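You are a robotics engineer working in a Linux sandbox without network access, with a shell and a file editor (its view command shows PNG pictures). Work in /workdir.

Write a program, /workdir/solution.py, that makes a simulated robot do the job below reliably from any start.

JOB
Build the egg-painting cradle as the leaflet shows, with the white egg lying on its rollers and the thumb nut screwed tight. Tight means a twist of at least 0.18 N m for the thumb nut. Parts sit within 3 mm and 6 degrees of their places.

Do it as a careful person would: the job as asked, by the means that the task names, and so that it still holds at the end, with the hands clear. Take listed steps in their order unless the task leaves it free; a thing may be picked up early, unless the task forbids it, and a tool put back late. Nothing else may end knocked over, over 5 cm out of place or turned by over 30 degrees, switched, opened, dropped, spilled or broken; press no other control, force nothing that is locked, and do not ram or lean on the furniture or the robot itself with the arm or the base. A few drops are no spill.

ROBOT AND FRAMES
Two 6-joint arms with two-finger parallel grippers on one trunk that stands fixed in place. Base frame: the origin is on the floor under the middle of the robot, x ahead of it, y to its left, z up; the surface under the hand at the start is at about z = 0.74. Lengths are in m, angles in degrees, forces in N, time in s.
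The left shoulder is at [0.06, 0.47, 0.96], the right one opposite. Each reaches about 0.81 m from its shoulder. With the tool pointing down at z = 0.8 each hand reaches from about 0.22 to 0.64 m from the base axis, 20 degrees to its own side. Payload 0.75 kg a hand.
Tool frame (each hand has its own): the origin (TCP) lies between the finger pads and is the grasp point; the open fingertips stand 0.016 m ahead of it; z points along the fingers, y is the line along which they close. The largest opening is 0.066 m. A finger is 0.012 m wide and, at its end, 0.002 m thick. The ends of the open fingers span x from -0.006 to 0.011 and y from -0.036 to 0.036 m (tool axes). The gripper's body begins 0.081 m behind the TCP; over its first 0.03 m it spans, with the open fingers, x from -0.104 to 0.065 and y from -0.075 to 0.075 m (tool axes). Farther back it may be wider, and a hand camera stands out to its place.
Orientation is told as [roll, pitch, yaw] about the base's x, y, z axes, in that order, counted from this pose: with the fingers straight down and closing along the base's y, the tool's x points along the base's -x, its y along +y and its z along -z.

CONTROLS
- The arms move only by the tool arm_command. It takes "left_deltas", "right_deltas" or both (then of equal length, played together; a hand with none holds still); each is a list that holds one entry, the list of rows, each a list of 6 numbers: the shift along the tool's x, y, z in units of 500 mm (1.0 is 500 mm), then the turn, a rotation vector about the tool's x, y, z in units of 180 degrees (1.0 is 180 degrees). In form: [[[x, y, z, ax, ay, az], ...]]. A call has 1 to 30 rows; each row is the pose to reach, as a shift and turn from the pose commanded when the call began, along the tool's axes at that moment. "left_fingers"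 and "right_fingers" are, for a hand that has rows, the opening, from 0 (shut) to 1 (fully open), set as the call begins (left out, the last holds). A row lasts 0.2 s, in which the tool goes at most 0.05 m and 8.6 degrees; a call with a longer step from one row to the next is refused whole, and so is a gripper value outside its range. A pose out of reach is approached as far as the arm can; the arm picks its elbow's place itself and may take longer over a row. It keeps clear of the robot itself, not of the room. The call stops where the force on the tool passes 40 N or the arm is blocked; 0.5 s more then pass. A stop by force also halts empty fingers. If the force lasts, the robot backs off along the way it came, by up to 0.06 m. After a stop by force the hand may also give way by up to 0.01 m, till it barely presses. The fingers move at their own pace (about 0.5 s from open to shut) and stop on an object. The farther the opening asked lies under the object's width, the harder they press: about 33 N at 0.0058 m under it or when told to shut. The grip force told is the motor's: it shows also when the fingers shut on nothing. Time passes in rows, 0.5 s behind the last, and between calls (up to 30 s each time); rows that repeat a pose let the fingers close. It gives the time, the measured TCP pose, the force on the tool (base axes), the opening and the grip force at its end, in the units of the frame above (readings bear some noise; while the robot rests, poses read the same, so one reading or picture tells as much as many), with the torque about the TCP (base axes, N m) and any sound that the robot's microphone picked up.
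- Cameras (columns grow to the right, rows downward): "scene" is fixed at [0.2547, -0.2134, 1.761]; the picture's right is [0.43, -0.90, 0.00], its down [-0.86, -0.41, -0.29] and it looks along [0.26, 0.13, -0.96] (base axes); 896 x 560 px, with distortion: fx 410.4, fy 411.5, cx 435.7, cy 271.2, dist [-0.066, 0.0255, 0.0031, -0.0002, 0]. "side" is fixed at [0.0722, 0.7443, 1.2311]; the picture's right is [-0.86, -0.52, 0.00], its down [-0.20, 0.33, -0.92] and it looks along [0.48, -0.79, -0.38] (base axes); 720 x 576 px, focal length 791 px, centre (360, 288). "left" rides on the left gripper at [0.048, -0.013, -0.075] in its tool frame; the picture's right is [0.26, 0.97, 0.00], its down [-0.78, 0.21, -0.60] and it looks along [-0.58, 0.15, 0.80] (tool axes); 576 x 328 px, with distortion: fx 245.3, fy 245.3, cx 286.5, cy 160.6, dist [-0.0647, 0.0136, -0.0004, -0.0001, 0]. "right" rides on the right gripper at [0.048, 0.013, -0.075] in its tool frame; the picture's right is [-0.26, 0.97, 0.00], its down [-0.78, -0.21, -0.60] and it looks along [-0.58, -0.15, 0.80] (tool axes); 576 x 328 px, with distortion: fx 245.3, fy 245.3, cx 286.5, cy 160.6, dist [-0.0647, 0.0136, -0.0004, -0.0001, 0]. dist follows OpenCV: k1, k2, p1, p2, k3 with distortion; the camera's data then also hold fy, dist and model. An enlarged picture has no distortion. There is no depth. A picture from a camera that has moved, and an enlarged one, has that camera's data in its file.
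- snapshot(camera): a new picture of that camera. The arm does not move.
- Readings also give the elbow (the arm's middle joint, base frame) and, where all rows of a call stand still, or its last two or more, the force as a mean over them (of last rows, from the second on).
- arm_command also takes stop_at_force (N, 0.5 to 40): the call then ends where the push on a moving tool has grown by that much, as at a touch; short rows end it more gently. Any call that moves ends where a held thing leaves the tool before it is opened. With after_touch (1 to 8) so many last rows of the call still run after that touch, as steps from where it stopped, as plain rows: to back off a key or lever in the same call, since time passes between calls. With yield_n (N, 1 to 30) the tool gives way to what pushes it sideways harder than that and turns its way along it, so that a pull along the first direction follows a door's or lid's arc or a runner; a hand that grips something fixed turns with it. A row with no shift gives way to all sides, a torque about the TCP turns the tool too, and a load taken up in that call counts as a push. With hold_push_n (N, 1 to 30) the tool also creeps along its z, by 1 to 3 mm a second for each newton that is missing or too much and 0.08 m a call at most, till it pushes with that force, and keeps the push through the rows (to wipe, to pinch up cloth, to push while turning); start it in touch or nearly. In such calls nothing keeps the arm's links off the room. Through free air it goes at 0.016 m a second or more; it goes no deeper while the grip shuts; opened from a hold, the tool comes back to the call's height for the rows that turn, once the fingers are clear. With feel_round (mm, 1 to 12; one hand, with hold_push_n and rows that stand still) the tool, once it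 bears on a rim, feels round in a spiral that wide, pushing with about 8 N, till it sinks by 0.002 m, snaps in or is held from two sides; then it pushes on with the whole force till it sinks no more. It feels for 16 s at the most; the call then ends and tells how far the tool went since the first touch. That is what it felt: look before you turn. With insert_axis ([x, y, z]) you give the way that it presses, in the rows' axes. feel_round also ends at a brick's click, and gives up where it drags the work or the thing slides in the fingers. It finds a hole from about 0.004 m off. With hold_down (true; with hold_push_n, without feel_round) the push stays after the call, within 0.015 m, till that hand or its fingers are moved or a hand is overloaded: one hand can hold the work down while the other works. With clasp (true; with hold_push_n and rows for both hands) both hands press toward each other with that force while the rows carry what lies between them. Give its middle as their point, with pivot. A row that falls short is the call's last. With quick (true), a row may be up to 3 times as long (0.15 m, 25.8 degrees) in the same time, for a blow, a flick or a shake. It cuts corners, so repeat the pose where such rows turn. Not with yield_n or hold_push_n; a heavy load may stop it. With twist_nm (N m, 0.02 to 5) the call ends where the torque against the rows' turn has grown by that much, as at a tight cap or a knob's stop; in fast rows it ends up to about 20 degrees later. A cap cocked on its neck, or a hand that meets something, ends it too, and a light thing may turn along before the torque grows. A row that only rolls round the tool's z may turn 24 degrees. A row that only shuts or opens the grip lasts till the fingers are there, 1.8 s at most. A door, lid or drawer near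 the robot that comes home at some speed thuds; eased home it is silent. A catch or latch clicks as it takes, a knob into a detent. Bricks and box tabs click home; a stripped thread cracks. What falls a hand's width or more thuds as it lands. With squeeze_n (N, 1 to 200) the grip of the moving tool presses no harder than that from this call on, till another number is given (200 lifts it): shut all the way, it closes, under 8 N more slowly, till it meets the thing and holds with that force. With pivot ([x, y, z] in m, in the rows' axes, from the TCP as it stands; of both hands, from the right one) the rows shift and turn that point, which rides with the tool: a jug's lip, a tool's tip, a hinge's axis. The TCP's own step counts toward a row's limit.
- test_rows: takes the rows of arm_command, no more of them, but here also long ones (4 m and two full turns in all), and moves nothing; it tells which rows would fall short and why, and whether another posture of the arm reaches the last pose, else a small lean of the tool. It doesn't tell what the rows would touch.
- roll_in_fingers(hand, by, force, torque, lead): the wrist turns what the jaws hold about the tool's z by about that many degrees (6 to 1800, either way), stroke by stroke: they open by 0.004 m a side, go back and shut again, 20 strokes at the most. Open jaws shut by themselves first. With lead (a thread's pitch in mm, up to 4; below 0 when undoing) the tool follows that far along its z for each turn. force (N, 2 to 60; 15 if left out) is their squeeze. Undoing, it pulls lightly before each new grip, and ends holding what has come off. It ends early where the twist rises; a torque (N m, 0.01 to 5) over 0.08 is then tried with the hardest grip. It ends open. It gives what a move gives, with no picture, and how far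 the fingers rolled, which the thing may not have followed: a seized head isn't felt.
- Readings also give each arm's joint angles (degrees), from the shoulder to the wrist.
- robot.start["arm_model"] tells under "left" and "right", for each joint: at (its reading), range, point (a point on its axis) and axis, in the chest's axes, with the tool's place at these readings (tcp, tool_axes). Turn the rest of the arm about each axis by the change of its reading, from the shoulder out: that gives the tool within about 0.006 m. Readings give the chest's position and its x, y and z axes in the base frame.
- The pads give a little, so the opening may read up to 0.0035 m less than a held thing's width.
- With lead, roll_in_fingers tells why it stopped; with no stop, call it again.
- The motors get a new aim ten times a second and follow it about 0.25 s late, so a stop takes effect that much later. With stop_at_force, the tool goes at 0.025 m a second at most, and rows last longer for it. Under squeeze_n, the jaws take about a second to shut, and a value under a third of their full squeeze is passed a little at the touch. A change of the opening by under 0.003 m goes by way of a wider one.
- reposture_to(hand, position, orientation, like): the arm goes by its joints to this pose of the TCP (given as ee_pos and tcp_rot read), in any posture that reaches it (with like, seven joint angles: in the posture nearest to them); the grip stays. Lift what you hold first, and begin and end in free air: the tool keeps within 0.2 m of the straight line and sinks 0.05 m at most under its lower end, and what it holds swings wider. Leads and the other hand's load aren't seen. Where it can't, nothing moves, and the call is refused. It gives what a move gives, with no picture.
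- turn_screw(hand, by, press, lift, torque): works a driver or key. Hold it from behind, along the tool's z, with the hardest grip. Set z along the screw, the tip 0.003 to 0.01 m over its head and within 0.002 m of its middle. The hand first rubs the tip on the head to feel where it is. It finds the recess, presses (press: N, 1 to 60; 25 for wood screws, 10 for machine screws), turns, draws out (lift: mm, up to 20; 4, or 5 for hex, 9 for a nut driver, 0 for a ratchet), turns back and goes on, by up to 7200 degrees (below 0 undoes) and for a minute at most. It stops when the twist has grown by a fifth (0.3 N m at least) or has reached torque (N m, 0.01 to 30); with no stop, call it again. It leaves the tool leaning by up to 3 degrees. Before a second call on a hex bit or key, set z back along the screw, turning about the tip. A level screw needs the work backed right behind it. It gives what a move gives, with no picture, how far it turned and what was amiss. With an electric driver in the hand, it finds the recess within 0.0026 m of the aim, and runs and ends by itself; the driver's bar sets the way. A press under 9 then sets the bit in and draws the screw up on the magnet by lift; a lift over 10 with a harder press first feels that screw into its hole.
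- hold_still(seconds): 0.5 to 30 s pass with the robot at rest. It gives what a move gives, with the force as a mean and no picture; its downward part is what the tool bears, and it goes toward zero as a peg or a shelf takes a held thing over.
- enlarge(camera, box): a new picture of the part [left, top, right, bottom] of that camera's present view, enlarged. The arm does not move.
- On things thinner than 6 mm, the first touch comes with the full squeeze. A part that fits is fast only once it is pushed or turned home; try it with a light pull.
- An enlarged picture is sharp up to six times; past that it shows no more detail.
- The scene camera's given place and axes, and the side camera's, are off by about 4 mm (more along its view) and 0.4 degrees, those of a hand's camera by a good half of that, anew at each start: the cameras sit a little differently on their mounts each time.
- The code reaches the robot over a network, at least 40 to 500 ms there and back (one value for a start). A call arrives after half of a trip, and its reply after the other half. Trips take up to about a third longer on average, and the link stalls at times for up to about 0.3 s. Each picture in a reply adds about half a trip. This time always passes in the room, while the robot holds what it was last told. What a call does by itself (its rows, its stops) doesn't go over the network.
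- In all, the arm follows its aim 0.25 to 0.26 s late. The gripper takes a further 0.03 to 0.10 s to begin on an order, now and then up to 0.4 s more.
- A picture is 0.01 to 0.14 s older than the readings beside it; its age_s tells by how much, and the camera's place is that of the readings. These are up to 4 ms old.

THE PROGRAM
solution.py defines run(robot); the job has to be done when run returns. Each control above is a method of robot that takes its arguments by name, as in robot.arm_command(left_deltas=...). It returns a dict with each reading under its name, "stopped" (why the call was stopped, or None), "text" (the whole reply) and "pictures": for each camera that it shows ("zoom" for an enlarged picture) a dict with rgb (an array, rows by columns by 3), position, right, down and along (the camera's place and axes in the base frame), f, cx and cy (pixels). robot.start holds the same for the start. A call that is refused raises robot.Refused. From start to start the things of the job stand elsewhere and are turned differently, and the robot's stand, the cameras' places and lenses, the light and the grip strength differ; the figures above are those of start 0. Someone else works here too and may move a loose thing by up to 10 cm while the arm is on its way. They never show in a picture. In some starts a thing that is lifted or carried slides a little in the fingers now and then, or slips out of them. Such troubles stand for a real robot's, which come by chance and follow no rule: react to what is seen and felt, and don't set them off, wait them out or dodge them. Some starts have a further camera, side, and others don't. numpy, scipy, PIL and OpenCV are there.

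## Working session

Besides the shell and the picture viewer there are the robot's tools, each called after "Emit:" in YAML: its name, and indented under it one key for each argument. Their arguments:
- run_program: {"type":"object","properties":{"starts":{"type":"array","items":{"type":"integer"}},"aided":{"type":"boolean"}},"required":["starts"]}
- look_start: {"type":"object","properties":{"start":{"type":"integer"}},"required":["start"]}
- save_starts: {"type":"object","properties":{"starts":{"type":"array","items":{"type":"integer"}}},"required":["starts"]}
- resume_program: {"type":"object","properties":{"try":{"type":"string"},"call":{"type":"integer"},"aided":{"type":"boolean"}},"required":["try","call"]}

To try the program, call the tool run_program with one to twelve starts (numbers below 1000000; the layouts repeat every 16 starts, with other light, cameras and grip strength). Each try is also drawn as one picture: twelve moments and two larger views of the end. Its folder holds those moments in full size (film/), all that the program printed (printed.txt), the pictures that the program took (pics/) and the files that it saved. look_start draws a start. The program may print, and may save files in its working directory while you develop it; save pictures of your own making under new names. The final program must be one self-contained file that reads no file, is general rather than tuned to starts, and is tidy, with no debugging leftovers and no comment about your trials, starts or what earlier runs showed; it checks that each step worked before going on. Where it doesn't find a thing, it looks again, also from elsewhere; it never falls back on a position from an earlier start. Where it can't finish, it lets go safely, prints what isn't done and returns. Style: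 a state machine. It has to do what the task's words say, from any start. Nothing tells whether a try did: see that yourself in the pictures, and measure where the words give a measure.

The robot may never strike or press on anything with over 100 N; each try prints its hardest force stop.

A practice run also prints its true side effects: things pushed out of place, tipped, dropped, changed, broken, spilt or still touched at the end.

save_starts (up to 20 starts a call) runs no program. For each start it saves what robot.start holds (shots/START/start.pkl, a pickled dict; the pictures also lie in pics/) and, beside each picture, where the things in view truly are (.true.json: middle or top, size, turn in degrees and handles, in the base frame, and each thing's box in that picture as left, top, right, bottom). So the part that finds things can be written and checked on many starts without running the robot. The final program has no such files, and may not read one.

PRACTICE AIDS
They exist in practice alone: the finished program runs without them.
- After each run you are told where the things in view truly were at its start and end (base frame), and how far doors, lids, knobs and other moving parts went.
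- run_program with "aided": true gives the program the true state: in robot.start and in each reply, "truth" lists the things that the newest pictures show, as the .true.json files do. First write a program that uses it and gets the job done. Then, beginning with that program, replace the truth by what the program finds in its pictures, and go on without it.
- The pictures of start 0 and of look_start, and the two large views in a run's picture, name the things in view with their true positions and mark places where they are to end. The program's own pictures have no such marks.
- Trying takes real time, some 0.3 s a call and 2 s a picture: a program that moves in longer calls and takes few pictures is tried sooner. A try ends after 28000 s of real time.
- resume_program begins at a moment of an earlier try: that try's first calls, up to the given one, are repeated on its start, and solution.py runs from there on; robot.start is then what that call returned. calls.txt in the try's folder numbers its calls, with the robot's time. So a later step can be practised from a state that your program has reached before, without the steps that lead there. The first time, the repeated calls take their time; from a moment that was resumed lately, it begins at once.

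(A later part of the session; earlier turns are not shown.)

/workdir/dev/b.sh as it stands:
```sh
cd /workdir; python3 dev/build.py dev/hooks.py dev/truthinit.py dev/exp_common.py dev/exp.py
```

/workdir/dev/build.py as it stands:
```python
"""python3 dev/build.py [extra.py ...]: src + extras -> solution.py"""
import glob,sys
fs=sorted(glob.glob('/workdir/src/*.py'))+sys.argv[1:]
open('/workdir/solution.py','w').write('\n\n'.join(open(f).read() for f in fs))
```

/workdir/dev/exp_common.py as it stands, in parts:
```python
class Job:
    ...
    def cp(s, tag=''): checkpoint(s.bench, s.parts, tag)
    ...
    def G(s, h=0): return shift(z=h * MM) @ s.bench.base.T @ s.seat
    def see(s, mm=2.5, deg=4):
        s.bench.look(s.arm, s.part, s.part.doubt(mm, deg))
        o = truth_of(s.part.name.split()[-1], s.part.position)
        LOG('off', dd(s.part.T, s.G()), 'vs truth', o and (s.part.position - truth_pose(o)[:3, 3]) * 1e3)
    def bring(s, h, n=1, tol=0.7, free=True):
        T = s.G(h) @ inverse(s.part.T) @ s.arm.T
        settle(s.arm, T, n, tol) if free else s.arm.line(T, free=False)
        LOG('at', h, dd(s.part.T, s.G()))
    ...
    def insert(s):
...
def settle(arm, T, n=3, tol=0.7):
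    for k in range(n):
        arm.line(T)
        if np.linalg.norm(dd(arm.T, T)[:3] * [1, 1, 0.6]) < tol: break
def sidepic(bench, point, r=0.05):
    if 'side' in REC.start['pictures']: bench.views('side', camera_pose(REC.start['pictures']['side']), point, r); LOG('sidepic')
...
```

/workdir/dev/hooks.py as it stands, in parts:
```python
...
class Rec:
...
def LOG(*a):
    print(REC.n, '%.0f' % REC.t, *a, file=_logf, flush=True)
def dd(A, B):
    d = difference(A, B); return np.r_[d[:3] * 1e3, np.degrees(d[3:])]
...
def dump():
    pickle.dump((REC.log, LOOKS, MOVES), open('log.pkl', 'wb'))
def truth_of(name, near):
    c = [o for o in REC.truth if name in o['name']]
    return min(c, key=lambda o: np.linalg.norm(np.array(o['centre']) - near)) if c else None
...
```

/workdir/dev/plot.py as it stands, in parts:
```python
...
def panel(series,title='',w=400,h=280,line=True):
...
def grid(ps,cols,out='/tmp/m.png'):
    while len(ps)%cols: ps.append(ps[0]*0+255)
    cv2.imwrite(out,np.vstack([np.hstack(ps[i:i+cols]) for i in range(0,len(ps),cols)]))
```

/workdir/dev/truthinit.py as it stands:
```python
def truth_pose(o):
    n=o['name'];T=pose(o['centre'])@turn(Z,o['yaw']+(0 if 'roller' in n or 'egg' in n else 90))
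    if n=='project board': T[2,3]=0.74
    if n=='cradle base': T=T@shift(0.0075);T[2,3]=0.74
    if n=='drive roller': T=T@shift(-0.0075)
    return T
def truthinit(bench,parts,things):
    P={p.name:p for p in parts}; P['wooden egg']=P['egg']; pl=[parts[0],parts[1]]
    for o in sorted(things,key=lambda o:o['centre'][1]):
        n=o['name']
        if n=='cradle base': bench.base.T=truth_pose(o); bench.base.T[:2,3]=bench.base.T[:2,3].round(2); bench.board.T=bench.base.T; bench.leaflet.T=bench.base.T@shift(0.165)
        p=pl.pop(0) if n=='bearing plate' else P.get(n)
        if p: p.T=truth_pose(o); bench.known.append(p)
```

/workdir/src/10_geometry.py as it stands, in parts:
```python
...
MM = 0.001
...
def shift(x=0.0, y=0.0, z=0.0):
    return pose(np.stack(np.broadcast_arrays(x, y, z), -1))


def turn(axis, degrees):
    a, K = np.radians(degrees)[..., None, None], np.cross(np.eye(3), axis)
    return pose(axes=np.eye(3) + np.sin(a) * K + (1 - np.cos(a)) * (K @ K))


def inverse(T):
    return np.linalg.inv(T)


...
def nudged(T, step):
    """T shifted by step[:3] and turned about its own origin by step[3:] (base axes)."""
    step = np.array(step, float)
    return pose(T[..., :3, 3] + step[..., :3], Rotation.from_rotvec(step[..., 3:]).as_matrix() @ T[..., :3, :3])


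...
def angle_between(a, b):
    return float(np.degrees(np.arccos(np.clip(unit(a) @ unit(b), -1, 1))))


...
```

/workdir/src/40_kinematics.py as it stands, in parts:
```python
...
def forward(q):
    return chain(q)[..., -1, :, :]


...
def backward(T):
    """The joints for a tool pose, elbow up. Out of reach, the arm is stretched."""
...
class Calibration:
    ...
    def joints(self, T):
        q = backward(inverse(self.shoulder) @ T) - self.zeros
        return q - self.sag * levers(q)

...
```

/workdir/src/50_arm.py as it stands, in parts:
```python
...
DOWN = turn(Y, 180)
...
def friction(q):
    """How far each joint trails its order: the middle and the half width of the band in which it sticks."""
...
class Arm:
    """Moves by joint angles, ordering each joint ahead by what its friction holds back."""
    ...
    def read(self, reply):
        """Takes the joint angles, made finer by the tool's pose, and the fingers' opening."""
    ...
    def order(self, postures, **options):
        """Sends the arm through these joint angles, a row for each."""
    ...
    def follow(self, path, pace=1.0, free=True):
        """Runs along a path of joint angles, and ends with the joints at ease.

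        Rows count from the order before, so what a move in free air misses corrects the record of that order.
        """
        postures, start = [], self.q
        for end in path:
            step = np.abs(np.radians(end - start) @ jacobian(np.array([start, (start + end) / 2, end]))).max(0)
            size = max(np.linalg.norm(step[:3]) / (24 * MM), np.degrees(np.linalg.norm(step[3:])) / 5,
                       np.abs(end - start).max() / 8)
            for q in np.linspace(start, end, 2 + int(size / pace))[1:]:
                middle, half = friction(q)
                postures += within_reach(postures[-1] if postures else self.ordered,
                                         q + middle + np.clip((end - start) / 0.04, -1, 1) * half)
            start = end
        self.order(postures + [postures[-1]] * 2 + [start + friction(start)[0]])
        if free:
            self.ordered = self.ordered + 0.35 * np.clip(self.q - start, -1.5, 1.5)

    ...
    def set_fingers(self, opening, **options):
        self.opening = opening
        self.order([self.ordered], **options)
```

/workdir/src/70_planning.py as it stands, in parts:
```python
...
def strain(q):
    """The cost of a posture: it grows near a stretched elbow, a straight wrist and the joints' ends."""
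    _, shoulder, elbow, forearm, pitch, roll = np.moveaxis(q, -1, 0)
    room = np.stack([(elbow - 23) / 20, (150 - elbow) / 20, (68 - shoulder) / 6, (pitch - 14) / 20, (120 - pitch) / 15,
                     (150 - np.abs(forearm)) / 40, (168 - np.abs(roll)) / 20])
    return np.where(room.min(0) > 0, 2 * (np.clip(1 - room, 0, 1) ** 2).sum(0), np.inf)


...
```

```bash
cd /workdir; grep -v " move " runs/013_start8/log.txt | sed 's/  */ /g; s/\[ /[/g; s/hand \[[^]]*\]//' | cut -c1-150 | tail -n +15
```

```text
35 119 plan right plate 0.03 left [-38.25 52.52 59.22 8.82 59.24 142.71] [-50.5 58.95 45.11 9.89 68.33 131.06]
40 127 look left  board 0.94 base 0.94 [-0.26 0.17 -0.02] right plate 0.90 [0.23 0.11 0.7 -0.1 0.22 -0.08]
44 136 grip 0.0068 22.8 [-0.93 -0.02 -0.95 -0.02 0.01 -0.03]
48 138 look left  board 0.99 base 0.93 [0.05 -0.07 0.05] right plate 0.84 [0.19 0.32 -0.11 -0.38 -0.63 0.03]
48 138 off [64.11 104.97 24.27 -0.47 -0.39 -0.15] vs truth [1.12 -0.11 1.27]
55 150 look left  board 0.98 base 0.93 [0.12 -0.12 0.07] right plate 0.76 [-0.87 0.6 -1.84 0.58 0.12 0.08]
55 150 off [-0.37 -1.17 31.93 0.42 0. -0.19] vs truth [-0.3 -0.39 -1.07]
56 155 at 24.0 [0.79 -1.49 27.52 -0.27 -0.15 0.17]
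57 158 at 16.0 [-0.95 0.79 13.05 0.28 0.29 0.07]
62 158 look left  board 0.98 base 0.93 [-0. -0.02 0. ] right plate 0.79 [0.59 -1.07 -0.01 -0.29 -0.22 -0.05]
62 158 off [-0.36 -0.26 13.04 -0. 0.07 0.02] vs truth [-0.3 0.49 -0.96]
65 167 at 14.5 [-0.36 0.15 14.62 0.01 -0.01 -0.18]
66 168 at 11.0 [0.86 -1.57 14.37 -0.46 -0.33 -0. ]
67 170 at 8.0 [0.95 -1.49 12.73 -0.35 -0.26 -0.28]
68 172 at 16.0 [1.1 -1.29 17.09 -0.24 -0.09 0. ]
73 172 look left  board 0.99 base 0.93 [0. -0.01 -0. ] right plate 0.88 [0.21 0.38 0.44 0.25 -0.03 0.02]
73 172 off [1.3 -0.91 17.53 0.01 -0.12 0.02] vs truth [0.36 -0.16 -0.47]
76 181 at 14.5 [-0.85 1.5 11.89 0.31 0.11 0.09]
77 182 at 11.0 [-0.15 0.49 9.1 0.09 -0.12 -0.22]
78 184 at 8.0 [-0.2 0.57 8.96 -0.01 -0.06 -0.01]
79 186 at 4.0 [0.52 -0.38 6.99 -0.3 -0.26 -0.06]
80 187 at 1.0 [-0.46 0.36 2.31 0.03 -0.07 -0.02]
81 189 at -2.0 [0.19 -0.54 0.43 -0.1 -0.18 -0. ]
86 189 look left  board 0.98 base 0.93 [-0.16 -0.36 0.21] right plate 0.91 [-0.41 0.21 -0.1 0.15 0.02 0.03]
86 189 off [0.13 0.08 0.34 0.05 -0.16 -0.17] vs truth [-0.15 0.41 -0.66]
94 199 look left  board 0.97 base 0.85 [0.01 -0.03 0. ] right plate 0.74 [-0.11 -0.07 -0.52 -0.48 -0.08 -0.11]
94 199 off [-0.46 0.55 0.21 -0.21 -0.16 -0.28] vs truth [0.26 -0.14 -0.79]
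96 211 plan right plate 0.78 right [63.42 63.86 48. -54.62 56.89 -93.25] [57.7 46.78 83.68 -69.06 42.01 -76.33]
101 221 look right  board 0.98 base 0.95 [0.02 0. -0. ] right plate 0.94 [0.42 -0.11 0.13 -0.1 -0.03 0.18]
105 229 grip 0.0068 22.8 [0.64 0.72 -0.15 0.03 0.14 0.12]
109 232 look right  board 0.96 base 0.94 [-0.52 -1.01 0.33] right plate 0.88 [0.03 1.46 1.07 -0.07 0.53 0.18]
109 232 off [-0.89 101.23 27.78 -0.48 0.26 -0.36] vs truth [0.92 -0.37 -1.22]
116 246 look right  board 0.94 base 0.95 [-0.15 0.05 -0.1 ] right plate 0.88 [0.41 -0.65 -1.12 -0.08 -0.19 -0.03]
116 246 off [-1.1 0.45 32.81 -0.15 0.01 -0.11] vs truth [0.46 -0.09 -1.19]
117 252 at 24.0 [-0.39 0.27 25.31 0.25 -0.14 0.14]
118 254 at 16.0 [-0.92 -1.16 15.79 -0.19 0.12 -0.01]
123 254 look right  board 0.95 base 0.95 [-0.01 -0.03 -0.02] right plate 0.80 [-0.26 -0.09 -0.51 0.02 0.06 -0.08]
123 254 off [-1.15 -1.22 15.27 -0.17 0.18 -0.07] vs truth [0.39 0.22 -0.73]
126 262 at 14.5 [1.53 0.86 15.78 0.36 -0.33 -0.24]
127 264 at 11.0 [-0.26 0.42 10.73 -0.24 0.2 0.43]
128 266 at 8.0 [-0.07 0.17 9.5 -0.14 0.01 0.18]
129 267 at 4.0 [0.35 0.28 4.31 0.19 -0.09 -0.11]
130 269 at 1.0 [0.08 0.08 0.32 -0.11 -0.05 0.03]
135 269 look right  board 0.95 base 0.95 [-0.03 -0.01 -0.03] right plate 0.85 [-0.16 -0.42 0.06 -0.17 0.17 -0.01]
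135 269 off [-0.02 -0.34 0.38 -0.28 0.12 0.04] vs truth [0.47 0.1 -0.62]
143 278 look right  board 0.95 base 0.95 [-0.01 0.02 0.01] right plate 0.90 [-0.04 0.17 -0.47 0.01 -0.22 0.03]
143 278 off [0.01 -0.3 0.16 -0.21 0.01 0.06] vs truth [0.49 0.15 -0.84]
143 278 CHECKPOINT right plate
145 291 plan left plate 0.03 left [-32.63 45.9 72.53 8.22 52.32 -32.3 ] [-50.31 59.74 43.58 9.62 69.34 -49.33]
149 297 look left  board 0.98 base 0.93 [0.06 -0.05 0.04] left plate 0.88 [-0. -0.07 0.19 -0.31 0.08 -0.19]
152 304 grip 0.0068 23.1 [0.78 0.16 -0.84 0.12 -0.18 -0.11]
156 306 look left  board 0.99 base 0.94 [-0.03 0.01 -0.02] left plate 0.82 [0.48 0.37 -1.14 -0.41 0.42 0.19]
156 306 off [67.75 167.56 24.48 -0.85 0.38 -0.62] vs truth [0.36 0.03 -1.52]
163 319 look left  board 0.98 base 0.90 [0.08 0.02 0.1 ] left plate 0.82 [0.12 -0.55 1.04 0.08 -0.75 0.26]
163 319 off [0.01 1.52 32.36 0.36 -0.59 0.04] vs truth [0.61 -0.01 -1.64]
164 324 at 24.0 [0.92 0.97 22.74 0.03 -0.06 0.14]
165 326 at 16.0 [-1.95 -0.9 17.63 -0.07 -0.13 0.2 ]
170 326 look left  board 0.99 base 0.88 [0.01 0.01 -0.01] left plate 0.85 [-0.17 0.02 -0.49 -0.7 -0.04 -0.46]
170 326 off [-2.14 -0.89 17.15 -0.77 -0.16 -0.25] vs truth [0.48 -0.41 -0.85]
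173 335 at 14.5 [0.97 -1.13 18.84 -0.19 -0.12 0. ]
174 336 at 11.0 [0.16 -0.66 11.52 -0.07 -0.17 0. ]
175 338 at 8.0 [-0.38 0.19 2.38 0.26 0.19 -0.16]
176 340 at 4.0 [0.13 -0.08 2.63 0.12 -0.02 0.04]
177 342 at 1.0 [0.49 -0.28 0.47 -0.07 -0.18 -0.06]
182 342 look left  board 0.99 base 0.88 [-0.08 0.38 0.03] left plate 0.63 [-0.27 -0.06 0.67 0.8 0.34 -0.33]
182 342 off [0.33 -0.7 1.14 0.73 0.16 -0.42] vs truth [-0.15 0.14 0.14]
190 351 look left  board 0.97 base 0.86 [0.05 -0.03 -0.02] left plate 0.88 [0.04 0.75 -0.56 -0.73 -0.37 0.22]
190 351 off [0.28 0.02 0.36 -0.03 -0.24 -0.19] vs truth [-0.14 -0.16 -0.64]
190 351 CHECKPOINT left plate
192 364 plan plain roller 0.55 right [28.6 61.69 43.61 -6.03 76.53 117.44] [55.81 55.35 53.95 -34.61 57.29 -22.8 ]
197 373 look right  board 0.87 base 0.93 [-0.3 -0.04 -0.06] plain roller 0.65 [0.03 0.04 -0.08 -0.46 -0. 0.51]
200 381 grip 0.005 22.7 [-0.18 -0.1 0.72 0.11 -0.14 -0.03]
204 383 look right  board 0.93 base 0.94 [0. 0.02 -0.03] plain roller 0.53 [0.01 -0.2 -0.3 0.48 -0.01 -0.36]
204 383 off [82.76 -188.98 -14.12 -46.26 -0.05 173.55] vs truth [0.91 -0.01 -0.12]
213 407 look right  board 0.97 base 0.88 [0.22 0.02 0.01] plain roller 0.77 [-0.54 0.45 1.95 0.01 -0.22 0.36]
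213 407 off [-0.81 1.71 39.9 0.21 -0.23 0.05] vs truth [0.56 -0.3 -0.1 ]
214 413 at 24.0 [0.05 0.85 24.97 -0.08 -0.2 0.18]
215 414 at 16.0 [-1.06 -1.36 15.05 -0.19 0.27 0.24]
220 414 look right  board 0.97 base 0.93 [-0.01 0.02 0. ] plain roller 0.70 [0.44 -0.35 -0.03 0.12 0.05 0.08]
220 414 off [-0.61 -1.72 15.02 -0.06 0.32 0.32] vs truth [0.75 0.29 -0.98]
223 424 at 14.5 [2.09 3.58 18.62 0.65 -0.5 0.27]
224 425 at 11.0 [0.4 -0.4 10.55 -0.09 0.12 -0.09]
225 427 at 8.0 [0.23 -1.14 4.65 -0.28 0.09 0.14]
226 428 at 4.0 [-0.42 -1.09 2.65 -0.33 0.23 -0.06]
227 430 at 1.0 [-0.09 -0.7 1.04 -0.2 -0.25 0.1 ]
228 432 at -2.0 [0.54 1.03 1.2 0.34 -0.43 0.16]
233 432 look right  board 0.97 base 0.90 [-0.04 0.01 -0.02] plain roller 0.63 [-0.69 -0.49 -0.89 -0.77 -0.15 -0.21]
233 432 off [-0.11 0.52 0.31 -0.43 -0.58 -0.03] vs truth [0.22 -0.46 -0.69]
241 442 look right  board 0.96 base 0.90 [0.02 -0. 0. ] plain roller 0.73 [0.32 -0.64 -0.05 0.16 0. -0.03]
241 442 off [-0.16 -0.43 0.28 -0.2 -0.55 -0.2 ] vs truth [0.19 -0.41 -0.72]
241 442 CHECKPOINT plain roller
242 451 plan drive roller 0.09 right [27.5 47.4 73.06 5.17 57.2 110.27] [50.28 50.9 58.33 -6.19 58.19 137.69]
247 461 look right  board 0.91 base 0.95 [-0.29 -0.03 0.05] drive roller 0.55 [-0.42 0.48 0.08 -0.32 -0. 0.39]
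251 470 grip 0.005 23.2 [0.57 0.49 0.51 0.14 -0.14 -0.01]
255 472 look right  board 0.95 base 0.93 [0.04 0.02 -0.03] drive roller 0.53 [0.77 -0.81 -0.64 0.27 0.02 0.02]
255 472 off [64.3 -189.53 -11.7 -0.1 10.17 -0.18] vs truth [0.39 -0.34 -0.7 ]
263 490 look right  board 0.98 base 0.88 [0.28 -0.01 -0.01] drive roller 0.75 [0.78 0.52 0.73 0.52 -0.1 -0.19]
263 490 off [0.84 0.96 34.68 0.3 0.08 -0.34] vs truth [0.21 0.14 -1.32]
264 496 at 24.0 [0.07 -0.17 23.11 0.06 -0.18 -0.12]
265 498 at 16.0 [-0.95 -0.07 17.96 0.28 -0.08 -0.18]
270 498 look right  board 0.99 base 0.92 [0.02 -0.02 -0.01] drive roller 0.68 [-0.44 -0.06 -0.14 -0.34 0.02 0.14]
270 498 off [-1.41 -0.11 17.82 -0.05 -0.06 -0.03] vs truth [-0.02 0.06 -0.18]
273 507 at 14.5 [1.36 -1.04 13.15 0.01 -0.26 0.01]
274 509 at 11.0 [-0.07 -0.21 13.81 -0.1 0.32 -0.07]
275 511 at 8.0 [-1.07 -0.91 9.08 -0.11 0.13 0.05]
276 512 at 4.0 [0.71 0.33 4.73 0.03 -0.12 0.07]
277 514 at 1.0 [-0.48 0.19 0.82 -0.2 0.39 -0.16]
278 516 at -2.0 [1.29 1.63 1.69 0.18 -0.16 0.1 ]
283 516 look right  board 0.98 base 0.90 [-0.07 0.01 -0.03] drive roller 0.61 [-0.35 -0.45 0.31 -0.02 0.07 0.12]
283 516 off [1.01 1.15 2. 0.16 -0.09 0.24] vs truth [0.46 0.35 -0. ]
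291 525 look right  board 0.98 base 0.89 [0.15 0.02 0.06] drive roller 0.62 [-0.1 0.06 -1.26 0.05 0. 0.14]
291 525 off [0.25 1.12 0.91 0.1 -0.01 0.35] vs truth [-0.16 0.3 -0.09]
291 525 CHECKPOINT drive roller
293 538 plan egg 0.86 left [-23.07 53.14 60.57 3.16 55.42 -2.6 ] [-56.92 50.6 58.44 26.82 46.8 26.12]
297 543 look left  board 0.96 base 0.00 [-0. 0. 0.] egg 0.97 [0.13 0.03 0.41 -0.14 -0.44 -0.45]
302 554 grip 0.0425 23.3 [-0.18 0.39 1.27 0.3 -0.08 -0.01]
306 556 look left  board 0.97 base 0.00 [0. 0. 0.] egg 0.90 [0.17 0.2 -0.21 0.3 0.45 -0.26]
306 556 off [130.69 273.89 -27.44 -18.88 25.48 70.03] vs truth [0.87 -0.32 -0.14]
314 572 look left  board 0.97 base 0.94 [-0.04 0.01 0. ] egg 0.72 [0.68 -0.78 1.44 0.73 0.18 0.66]
314 572 off [-0.24 -0.86 26.14 0.73 0.18 0.76] vs truth [-0.1 -0.06 -0.56]
315 579 at 12.0 [-1.39 0.1 9.15 0.36 0.22 -0.11]
316 580 at 4.0 [-1.03 1.18 1.82 0.22 -0.03 0.01]
321 580 look left  board 0.98 base 0.93 [-0.05 -0.01 0. ] egg 0.69 [0.92 0.14 -0.31 -1.07 0.31 -0.37]
321 580 off [-0.06 1.33 1.51 -0.86 0.28 -0.36] vs truth [1.02 0.12 -0.19]
324 590 at 2.5 [0.24 1.95 2.03 0.24 0.34 0.24]
325 592 at 1 [0.3 0.84 1.35 0.1 -0.09 -0.02]
326 594 at -2 [0.98 -1.31 1.22 -0.15 -0.33 -0.16]
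331 594 look left  board 0.98 base 0.86 [-0. -0.06 0.02] egg 0.73 [0.33 0.23 -0.91 0.01 -0.38 -0.82]
331 594 off [1.32 -1.02 0.32 -0.14 -0.72 -1. ] vs truth [0.39 0.71 -0.38]
339 605 look left  board 0.97 base 0.92 [0.05 0.02 -0.01] egg 0.75 [-1.51 1.33 -0.72 -1.52 0.02 1.55]
339 605 off [0.13 -0.01 0.1 -1.81 -0.73 0.5 ] vs truth [0.26 0.74 -0.6 ]
339 605 CHECKPOINT egg
341 618 plan pen guide 0.66 right [48.13 35.33 106.18 -59.01 28.25 -87.22] [53.5 54.79 40.84 -30.74 68.04 -122.05]
346 627 look right  board 0.98 base 0.97 [0.13 0.14 -0.1 ] pen guide 0.77 [-0.38 -0.15 -0.49 1.1 1. -0.08]
351 638 grip 0.023 23.3 [-0.66 -1.35 1.08 -0.13 0. 0.14]
355 640 look right  board 0.98 base 0.68 [0.01 -0.01 -0. ] pen guide 0.94 [1.14 -1.62 2.31 0.39 -1.47 0.02]
355 640 off [-75.22 -161.32 -89.63 1.37 -0.37 -0.54] vs truth [0.91 -0.21 0.37]
362 654 look right  board 0.96 base 0.94 [-0.19 -0.12 0.03] pen guide 0.79 [-0.86 0.26 1.71 -1.03 -0.2 -0.08]
362 654 off [-0.32 -0.78 31.35 -1.15 -0.09 -0.33] vs truth [-0.39 0.22 -0.65]
363 660 at 21.5 [1.05 0.78 21.73 0.15 -0.18 0.14]
364 662 at 13.5 [1.55 0.86 18.99 0.32 -0.29 -0.2 ]
369 662 look right  board 0.96 base 0.93 [-0.01 -0. 0.01] pen guide 0.81 [-0.16 -0.5 -1.38 -0.19 0.17 0. ]
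369 662 off [1.39 0.36 17.61 0.13 -0.12 -0.21] vs truth [0.31 0.37 -0.39]
372 671 at 12.0 [-0.53 -0.71 11.35 -0.33 0.03 0.05]
373 673 at 8.5 [-0.44 -0.58 5.29 -0.06 0.16 0.27]
374 675 at 5.5 [0.54 0.31 5.26 -0.17 0.21 0.27]
375 676 at 4.0 [1.4 0.46 4.84 0.14 0.02 0.03]
376 678 at 1.0 [0.85 -0.16 0.77 0.09 -0.11 0.07]
377 680 at -2.0 [1.05 0.02 1.2 -0.1 -0.25 0.26]
382 680 look right  board 0.97 base 0.91 [1.19 -0.47 0.2 ] pen guide 0.80 [-0.06 0.05 0.42 -0.24 -0.04 0.07]
382 680 off [-0.2 0.46 1.62 -0.34 -0.29 0.12] vs truth [-0.08 0.08 -0.38]
390 690 look right  board 0.96 base 0.91 [0.01 -0. 0.01] pen guide 0.83 [-0.33 -0.61 -4.09 -0.55 -0.07 -0.17]
390 690 off [-0.31 0.3 -0.06 -0.8 -0.28 -0.03] vs truth [-0.18 -0.08 -0.06]
390 690 CHECKPOINT pen guide
391 699 plan thumb nut 0.29 right [23.09 58.58 55.95 -33.4 64.16 89.88] [49.41 52.53 41.01 -17.73 66.02 30.28]
396 709 look right  board 0.85 base 0.00 [0. 0. 0.] thumb nut 0.79 [0.21 -0.67 -0.51 -0.69 -0.79 -0. ]
401 720 grip 0.0256 22.1 [-0.2 0.59 -0.55 0.28 0.08 -0.03]
405 722 look right  board 0.87 base 0.00 [0. 0. 0.] thumb nut 0.70 [-0.1 0.61 0.79 0.79 0.58 -0.01]
405 722 off [100.82 -322.54 -109.52 -0.33 0.3 -77. ] vs truth [0.07 -0.69 -0.52]
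414 740 look right  board 0.96 base 0.91 [-0.06 0.02 -0.02] thumb nut 0.36 [0.18 -0.63 -0.51 0.18 -0.71 0.03]
414 740 off [-0.17 -1.66 27.65 0.1 -0.49 0.1 ] vs truth [0.02 0.19 -0.35]
415 747 at 20 [-0.77 -0.4 22.4 0.21 0.06 -0.02]
415 747 CHECKPOINT nut
```

```bash
cd /workdir && export OPENBLAS_NUM_THREADS=1 && cat > /tmp/t3.py <<'E'
exec(open('/workdir/dev/lib.py').read())
sys.path.insert(0,'dev'); from plot import *
ps=[]
for d in('013_start2','013_start8'):
    log,LOOKS,MOVES=pickle.load(open(f'runs/{d}/log.pkl','rb'))
    S={}
    for sd in('left','right'):
        D=[];E=[]
        for n,side,q0,path,q,o,F,M in MOVES[4:]:
            p=np.vstack([q0,path]); free=np.abs(o-p[-1]-friction(p[-1])[0]).max()>1e-6
            if side==sd and free: D.append(p[-1]-p[-2]);E.append(q-p[-1])
        S[sd]=np.array(D),np.array(E)
    ps+=[panel([(np.arcsinh(D[:,j]*5),np.clip(E[:,j],-1,1)) for D,E in S.values()],d+' j'+str(j),line=False) for j in (0,1,2,4)]
grid(ps,4)
for n,side,q0,path,q,o,F,M in MOVES:
    if 163<n<178 or 213<n<226: print(n,(path[-1]-q0)[[0,1,2,4]],(q-path[-1])[[0,1,2,4]],F)
E
python3 /tmp/t3.py | sed 's/  */ /g'
```

```text
164 [ 0.14 1.05 -0.51 -0.47] [ 0.1 0.03 0.2 -0.23] [2.3, -2.3, -1.6]
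165 [-0.11 0.5 0.32 -0.8 ] [-0.23 -0.45 0.59 -0.21] [5.1, -6.1, -0.5]
171 [ 0.08 1.41 -2.3 1.6 ] [ 0.02 0.2 -0.92 0.68] [0.1, 0.1, -1.1]
172 [-0.02 -0.2 0.92 -0.68] [ 0.03 -0.13 0.48 -0.41] [7.6, -10.0, -0.9]
173 [-0.03 0.13 -0.48 0.41] [ 0.02 -0.01 -0.81 0.6 ] [-3.3, 3.2, -0.8]
174 [-0.02 0.25 1.01 -1.03] [-0.06 -0.02 -0.04 -0.09] [-7.1, 8.6, -1.0]
175 [ 0.06 0.24 0.2 -0.28] [-0.02 0.68 -0.28 -0.1 ] [6.1, -6.1, 0.3]
176 [ 0.02 -0.38 0.46 -0.38] [-0.03 0.27 -0.27 0.09] [0.6, -2.3, 0.4]
177 [ 0.03 -0.04 0.4 -0.44] [-0.01 0. 0.11 -0.29] [5.7, -6.5, 1.4]
214 [-0.18 1.19 0.75 -1.52] [ 0.1 0.03 -0.17 0.07] [-3.9, -6.3, -1.7]
215 [-0.09 0.62 0.51 -0.94] [-0.06 -0.24 0.57 -0.17] [-4.0, -5.3, -1.6]
221 [ 0.16 0.47 -0.7 0.24] [-0.08 0.4 -1.01 0.56] [-1.3, -1.9, -1.3]
222 [ 0.08 -0.4 1.01 -0.56] [-0.08 0.06 0.09 -0.14] [-3.6, -6.3, -1.5]
223 [ 0.08 -0.06 -0.09 0.14] [ 0.02 0.03 -0.71 -0.24] [3.3, 8.2, 1.0]
224 [-0.02 0.26 0.83 -0.13] [-0.06 0.15 -0.24 0.21] [-1.6, -3.0, -1.0]
225 [ 0.06 0.11 0.33 -0.52] [-0.07 0.25 0.14 -0.19] [1.6, 2.1, -2.1]
```

View /tmp/m.png

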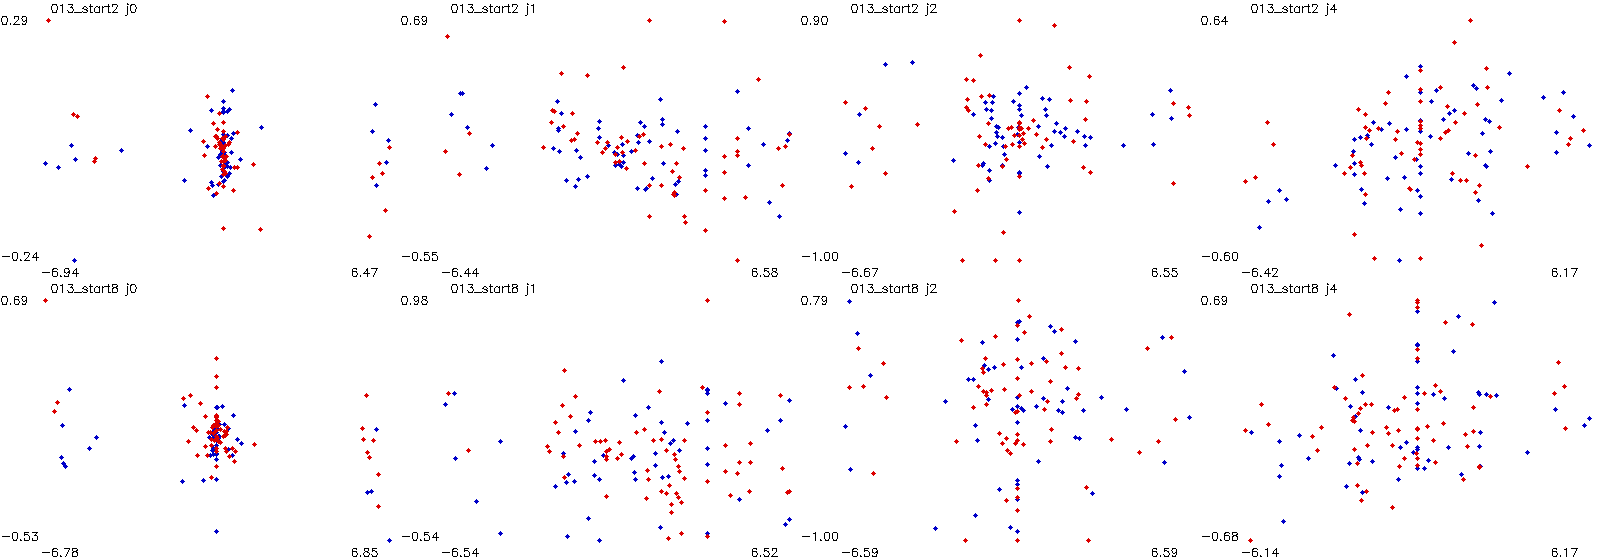

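```bash
cd /workdir && cp dev/exp.py dev/exp_all.py; cat > dev/exp.py <<'E'
def main(robot):
    global REC
    REC = robot = Rec(robot)
    a = Arm(robot, 'right'); rng = np.random.default_rng(0); out = {}
    q0 = np.array([40, 50, 45, -10, 70, 20.])
    a.follow([q0])
    for k in range(6): a.follow([q0 + rng.normal(size=6)])
    for style in 'ABCDEFGH':
        R = out[style] = []
        for i in range(24):
            q = backward(nudged(forward(q0), np.r_[rng.normal(size=3) * 1.5 * MM, 0, 0, 0]))
            if style in 'EGH': q = a.q + [0, 0.15 if i % 12 < 9 else -0.45, 0, 0, 0, 0]
            s = a.q; m, h = friction(q); edge = q + m + np.clip((q - s) / 0.04, -1, 1) * h; mid = q + m
            ramp = lambda p, e, n: list(np.linspace(p, e, n + 1)[1:])
            if style in 'AG': a.order([edge] * 3 + [mid])
            if style == 'B': a.order(ramp(a.ordered, edge, 6) + [edge])
            if style in 'CH': a.order(ramp(a.ordered, edge, 6) + [edge] * 2 + ramp(edge, mid, 6))
            if style in 'DE': a.order([edge])
            if style == 'F':
                T = a.shoulder @ forward(edge)
                a.read(robot.reposture_to(hand='right', position=T[:3, 3].tolist(), orientation=Rotation.from_matrix((T @ DOWN)[:3, :3]).as_euler('xyz', degrees=True).tolist(), like=np.insert(edge, 2, 0).tolist())); a.ordered = edge
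            R.append((s, q, a.q, a.reply['right_ft_force']))
        E = np.array([r[2] - r[1] for r in R]); D = np.sign(np.array([r[1] - r[0] for r in R]))
        P = np.array([dd(turn(Z, -40) @ forward(r[2]), turn(Z, -40) @ forward(r[1]))[:3] for r in R])
        LOG(style, 'mean', E.mean(0), 'sd', E.std(0), 'over', ((E - E.mean(0)) * D).mean(0), 'pos sd', P.std(0))
    pickle.dump(out, open('out.pkl', 'wb'))
E
sh dev/b.sh
```

```text
(no output)
```

Emit:
run_program:
  starts: [8]
  aided: true

```text
start 8: the program ran to its end; ended at 405 s after 199 calls; force stops 0; side effects: none; picture: runs/014_start8/film.png
truly, at the start (base frame, m): bearing plate middle [0.54, 0.195, 0.777], turned -90.0 degrees; bearing plate middle [0.54, 0.135, 0.777], turned -90.0 degrees; plain roller middle [0.575, -0.21, 0.763], turned -90.0 degrees; drive roller middle [0.523, -0.218, 0.763], turned -90.0 degrees; wooden egg middle [0.605, 0.252, 0.768], turned 163.0 degrees; pen guide middle [0.435, -0.18, 0.751], turned -90.0 degrees; thumb nut middle [0.625, -0.344, 0.747], turned -176.0 degrees; cradle base middle [0.483, -0.02, 0.815], turned -90.0 degrees; project board middle [0.49, -0.02, 0.754], turned -90.0 degrees
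truly, at the end (base frame, m): bearing plate middle [0.54, 0.195, 0.777], turned -90.0 degrees; bearing plate middle [0.54, 0.135, 0.777], turned -90.0 degrees; plain roller middle [0.575, -0.21, 0.763], turned -90.0 degrees; drive roller middle [0.523, -0.218, 0.763], turned -90.0 degrees; wooden egg middle [0.605, 0.252, 0.768], turned 163.0 degrees; pen guide middle [0.435, -0.18, 0.751], turned -90.0 degrees; thumb nut middle [0.625, -0.344, 0.747], turned -176.0 degrees; egg cradle leaflet middle [0.73, -0.099, 0.873], turned -92.0 degrees; cradle base middle [0.483, -0.02, 0.815], turned -90.0 degrees; project board middle [0.49, -0.02, 0.754], turned -90.0 degrees
```

```bash
cd /workdir && tail -8 runs/014_start8/log.txt | sed 's/  */ /g'; python3 -c "
import pickle,numpy as np
np.set_printoptions(precision=2,suppress=True,linewidth=200)
o=pickle.load(open('runs/014_start8/out.pkl','rb'))
for k in 'EG':
  for s,q,a,F in o[k][:14]: print(k,a-s,F)
"| sed 's/  */ /g'
```

```text
31 55 A mean [ 0.25 -0.05 0.06 -0.09 0.06 0.21] sd [0.09 0.19 0.38 0.09 0.29 0.18] over [-0.01 -0.09 0.12 0.03 0.04 0. ] pos sd [0.57 1.04 1.77]
55 109 B mean [ 0.2 0.06 -0.25 -0.04 0.21 0.17] sd [0.1 0.18 0.5 0.12 0.32 0.19] over [0.01 0.03 0.15 0.09 0.09 0.12] pos sd [0.8 1.15 1.79]
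79 198 C mean [ 0.25 0.01 -0.12 -0.06 0.13 0.16] sd [0.07 0.21 0.36 0.1 0.23 0.14] over [ 0. -0.05 0.21 0.04 0.14 0.04] pos sd [0.74 0.86 2.22]
103 224 D mean [ 0.27 0. -0.16 -0.06 0.18 0.16] sd [0.09 0.26 0.49 0.13 0.37 0.17] over [-0.01 -0.04 -0.11 0.02 0.04 0.03] pos sd [0.82 0.99 1.92]
127 250 E mean [ 0.14 -0.14 0.22 -0.08 -0.14 0.22] sd [0.09 0.16 0.26 0.09 0.16 0.15] over [0. 0.08 0. 0. 0. 0. ] pos sd [0.51 0.77 1.28]
151 276 F mean [ 0.01 0.01 -0.05 -0.03 0.07 -0.02] sd [0.05 0.19 0.34 0.14 0.32 0.22] over [-0.04 -0.12 -0.02 0.03 0.06 0.09] pos sd [0.62 0.49 1.34]
175 316 G mean [-0.01 0.04 -0.01 -0.04 0.02 -0.01] sd [0.04 0.21 0.44 0.07 0.29 0.11] over [ 0. -0.1 0. 0. 0. 0. ] pos sd [0.71 0.43 1.72]
199 405 H mean [ 0.01 0.01 -0.24 -0.1 0.19 -0.03] sd [0.02 0.16 0.4 0.07 0.33 0.07] over [0. 0.05 0. 0. 0. 0. ] pos sd [0.56 0.22 1.65]
E [ 0.08 0.22 0.32 -0.05 -0.19 0.27] [-3.0, -3.1, 1.5]
E [ 0.06 0.2 -0.03 0.02 -0.01 0.08] [-2.9, -3.0, 1.6]
E [ 0.06 -0.07 0.52 -0.1 -0.46 0.23] [3.5, 2.7, 3.4]
E [ 0.04 0.03 0.04 0.01 -0.07 0.02] [-0.7, -1.4, 2.5]
E [ 0.01 0.03 0.26 -0.02 -0.26 0.08] [3.1, 2.8, 2.5]
E [ 0.04 0.02 0.03 0. -0.18 0.07] [0.6, 0.3, 2.9]
E [ 0.05 0.17 -0.04 -0.02 -0.01 0.03] [-4.5, -4.5, 1.0]
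E [ 0.06 0.01 0.02 -0.07 0. 0.09] [-1.6, -1.3, 2.2]
E [ 0.1 0.22 -0.01 0.03 -0.02 0. ] [-8.6, -7.1, -0.6]
E [ 0.08 -0.6 0.14 -0.06 -0.05 0.18] [9.5, 8.7, -1.4]
E [ 0.18 -0.66 0.06 -0.14 -0.03 0.33] [10.9, 9.9, -0.4]
E [ 0.16 -0.48 0.01 -0.1 0.03 0.17] [6.4, 5.9, -2.6]
E [ 0.16 -0.08 0.62 -0.11 -0.31 0.33] [2.8, 2.4, 3.5]
E [ 0.16 0.02 0.77 -0.13 -0.53 0.36] [2.4, 1.8, 2.4]
G [-0.03 0.14 -0.01 -0.01 0.07 -0.11] [5.0, 4.4, 0.7]
G [ 0.02 -0.01 0.13 0.04 -0.08 0.11] [2.1, 1.9, -0.5]
G [ 0.01 0. 1.07 -0.14 -0.52 0.2 ] [0.1, -0.3, -1.0]
G [ 0.01 0.01 -0.16 -0.09 0.22 0.2 ] [-0.6, -0.8, 0.1]
G [ 0.01 -0. -0.39 -0.11 0.32 -0. ] [-1.6, -1.3, 0.1]
G [-0.01 0.02 0.06 0.02 0.1 -0.01] [5.5, 3.8, 0.6]
G [ 0.02 0.07 0.06 0.07 0.21 -0.06] [-7.4, -5.7, -3.2]
G [-0.03 -0.05 0.44 -0.01 -0.16 -0.04] [3.3, 2.5, -0.4]
G [ 0. 0.06 -0.01 -0.01 -0.11 0.01] [1.8, 1.6, 0.0]
G [ 0.02 -0. -0.78 -0.07 0.62 0.01] [-0.5, -0.7, -1.3]
G [ 0.01 0.01 -1.18 -0.1 0.74 -0.01] [2.8, 1.3, -1.3]
G [ 0.01 -0.33 -0.09 0. 0.12 -0.02] [8.6, 7.1, 1.3]
G [-0.01 -0.01 0.56 -0.01 -0.55 -0.01] [2.9, 2.8, -0.3]
G [-0.02 0.35 -0.06 -0.12 -0.09 0.03] [2.9, 1.8, -0.4]
```

```bash
cd /workdir && export OPENBLAS_NUM_THREADS=1 && cat > /tmp/t3.py <<'E'
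exec(open('/workdir/dev/lib.py').read())
sys.path.insert(0,'dev'); from plot import *
R=[]
for d in('013_start2','013_start8'):
    log,LOOKS,MOVES=pickle.load(open(f'runs/{d}/log.pkl','rb')); r=[]
    for n,side,q0,path,q,o,F,M in MOVES[12:]:
        p=np.vstack([q0,path]); free=np.abs(o-p[-1]-friction(p[-1])[0]).max()>1e-6
        if free and np.abs(p[-1]-p[0]).max()<8: r.append(np.r_[q,q-p[-1],dd(turn(Z,-q[0])@forward(q),turn(Z,-q[0])@forward(p[-1]))])
    R.append(np.array(r))
grid([panel([(r[:,2],r[:,k]) for r in R],t,line=False) for k,t in((8,'elbow err'),(12,'radial'),(13,'tang'),(14,'z'))],4)
E
python3 /tmp/t3.py
```

```text
(no output)
```

View /tmp/m.png

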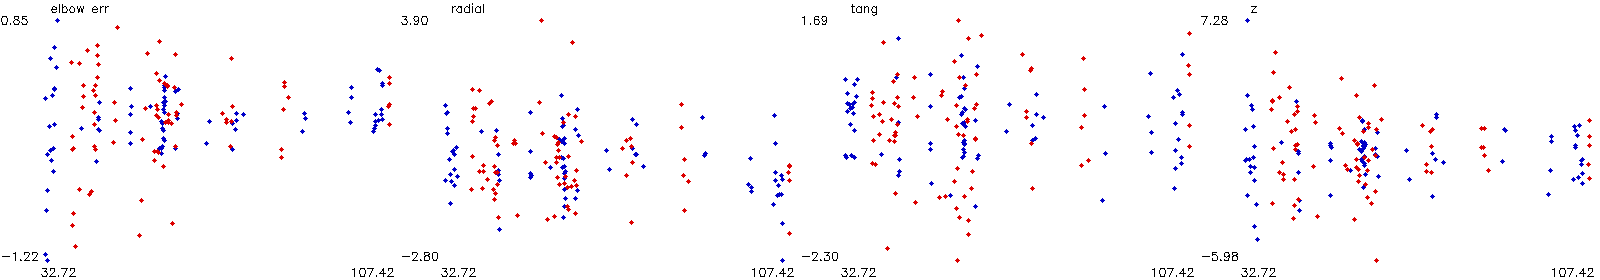

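```bash
cd /workdir && python3 - <<'E'
s=open('src/50_arm.py').read()
s=s.replace("self.ordered + 0.35 * np.clip","self.ordered + (0.5 if len(postures) > 8 else 0.2) * np.clip")
open('src/50_arm.py','w').write(s)
s=open('src/70_planning.py').read()
s=s.replace("(elbow - 23) / 20","(elbow - 25) / 55").replace("2 * (np.clip(1 - room, 0, 1) ** 2)","3 * (np.clip(1 - room, 0, 1) ** 2)")
open('src/70_planning.py','w').write(s)
E
cat > dev/exp.py <<'E'
def main(robot):
    J = Job(robot, '/workdir/runs/013_start8/state415.pkl')
    J.arm = arm = J.arms[1]; J.part = nut = J.parts[6]; b = J.bench
    hold = inverse(nut.T) @ arm.T
    def span(hold):
        A = np.arange(-180, 180, 4.); Ts = b.base.T @ nut.seat @ turn(Z, A) @ hold
        c = strain(arm.model.joints(Ts)); k = c.argmin(); lo = hi = 0
        while hi < 22 and c[(k + hi + 1) % 90] < 2.2: hi += 1
        while lo < 22 and c[(k - lo - 1) % 90] < 2.2: lo += 1
        return A[k] + 4 * hi, A[k] - 4 * lo
    hi, lo = span(hold); LOG('span', hi, lo)
    for g in nut.grips: LOG(angle_between(g.T[:3, 2], -Z), span(g.T))
    J.seat = nut.seat @ turn(Z, hi)
    J.bring(20); J.bring(13); J.see(); J.bring(11, 4); sidepic(b, nut.position, 0.02)
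    J.bring(7, free=False); J.bring(4, free=False); J.see(); sidepic(b, nut.position, 0.02); J.cp('on')
    def stroke(hi, lo, press):
        h = dd(nut.T, J.G())[2]; hold = inverse(nut.T) @ arm.T
        for seg in np.array_split(np.arange(hi, lo - 1, -4.), 3):
            arm.follow(arm.model.joints(shift(z=(h - press) * MM) @ b.base.T @ nut.seat @ turn(Z, seg) @ hold), 1, False)
            J.seat = nut.seat @ turn(Z, seg[-1]); LOG('turned', dd(nut.T, J.G()), arm.reply['right_torque'], truth_of('nut', nut.position))
    stroke(hi, lo, 4); J.see(); sidepic(b, nut.position, 0.02)
    for k in range(3):
        arm.follow([arm.q], free=False); arm.held = None; arm.set_fingers(40 * MM); h = dd(nut.T, J.G())[2]
        arm.follow(arm.model.joints(shift(z=(h + 1) * MM) @ b.base.T @ nut.seat @ turn(Z, np.arange(lo, hi + 1, 4.)) @ hold))
        J.seat = nut.seat @ turn(Z, hi); nut.T = nut.T @ turn(Z, hi - lo); J.see(); settle(arm, nut.T @ hold)
        arm.set_fingers(0); arm.held = nut
        stroke(hi, lo, 3); J.see()
    sidepic(b, nut.position, 0.02); J.cp('turned')
E
sh dev/b.sh
```

```text
(no output)
```

Emit:
resume_program:
  try: "013_start8"
  call: 415
  aided: true

```text
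start 8: the program ran to its end; ended at 887 s after 88 calls; force stops 0; side effects: ec nut is still touched; picture: runs/015_start8/film.png
truly, at the start (base frame, m): bearing plate middle [0.54, 0.195, 0.777], turned -90.0 degrees; bearing plate middle [0.54, 0.135, 0.777], turned -90.0 degrees; plain roller middle [0.575, -0.21, 0.763], turned -90.0 degrees; drive roller middle [0.523, -0.218, 0.763], turned -90.0 degrees; wooden egg middle [0.605, 0.252, 0.768], turned 163.0 degrees; pen guide middle [0.435, -0.18, 0.751], turned -90.0 degrees; thumb nut middle [0.625, -0.344, 0.747], turned -176.0 degrees; cradle base middle [0.483, -0.02, 0.815], turned -90.0 degrees; project board middle [0.49, -0.02, 0.754], turned -90.0 degrees
truly, at the end (base frame, m): bearing plate middle [0.481, 0.023, 0.784], turned -92.0 degrees; bearing plate middle [0.477, -0.077, 0.784], turned -92.0 degrees; plain roller middle [0.496, -0.028, 0.804], turned 88.0 degrees; drive roller middle [0.462, -0.033, 0.804], turned -92.0 degrees; wooden egg middle [0.479, -0.027, 0.83], turned 92.0 degrees; pen guide middle [0.516, -0.028, 0.871], turned -92.0 degrees; thumb nut middle [0.526, -0.028, 0.888], turned 49.0 degrees; cradle base middle [0.487, -0.027, 0.815], turned -92.0 degrees; project board middle [0.49, -0.02, 0.754], turned -90.0 degrees; egg cradle leaflet middle [0.733, -0.097, 0.873], turned -92.0 degrees
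```

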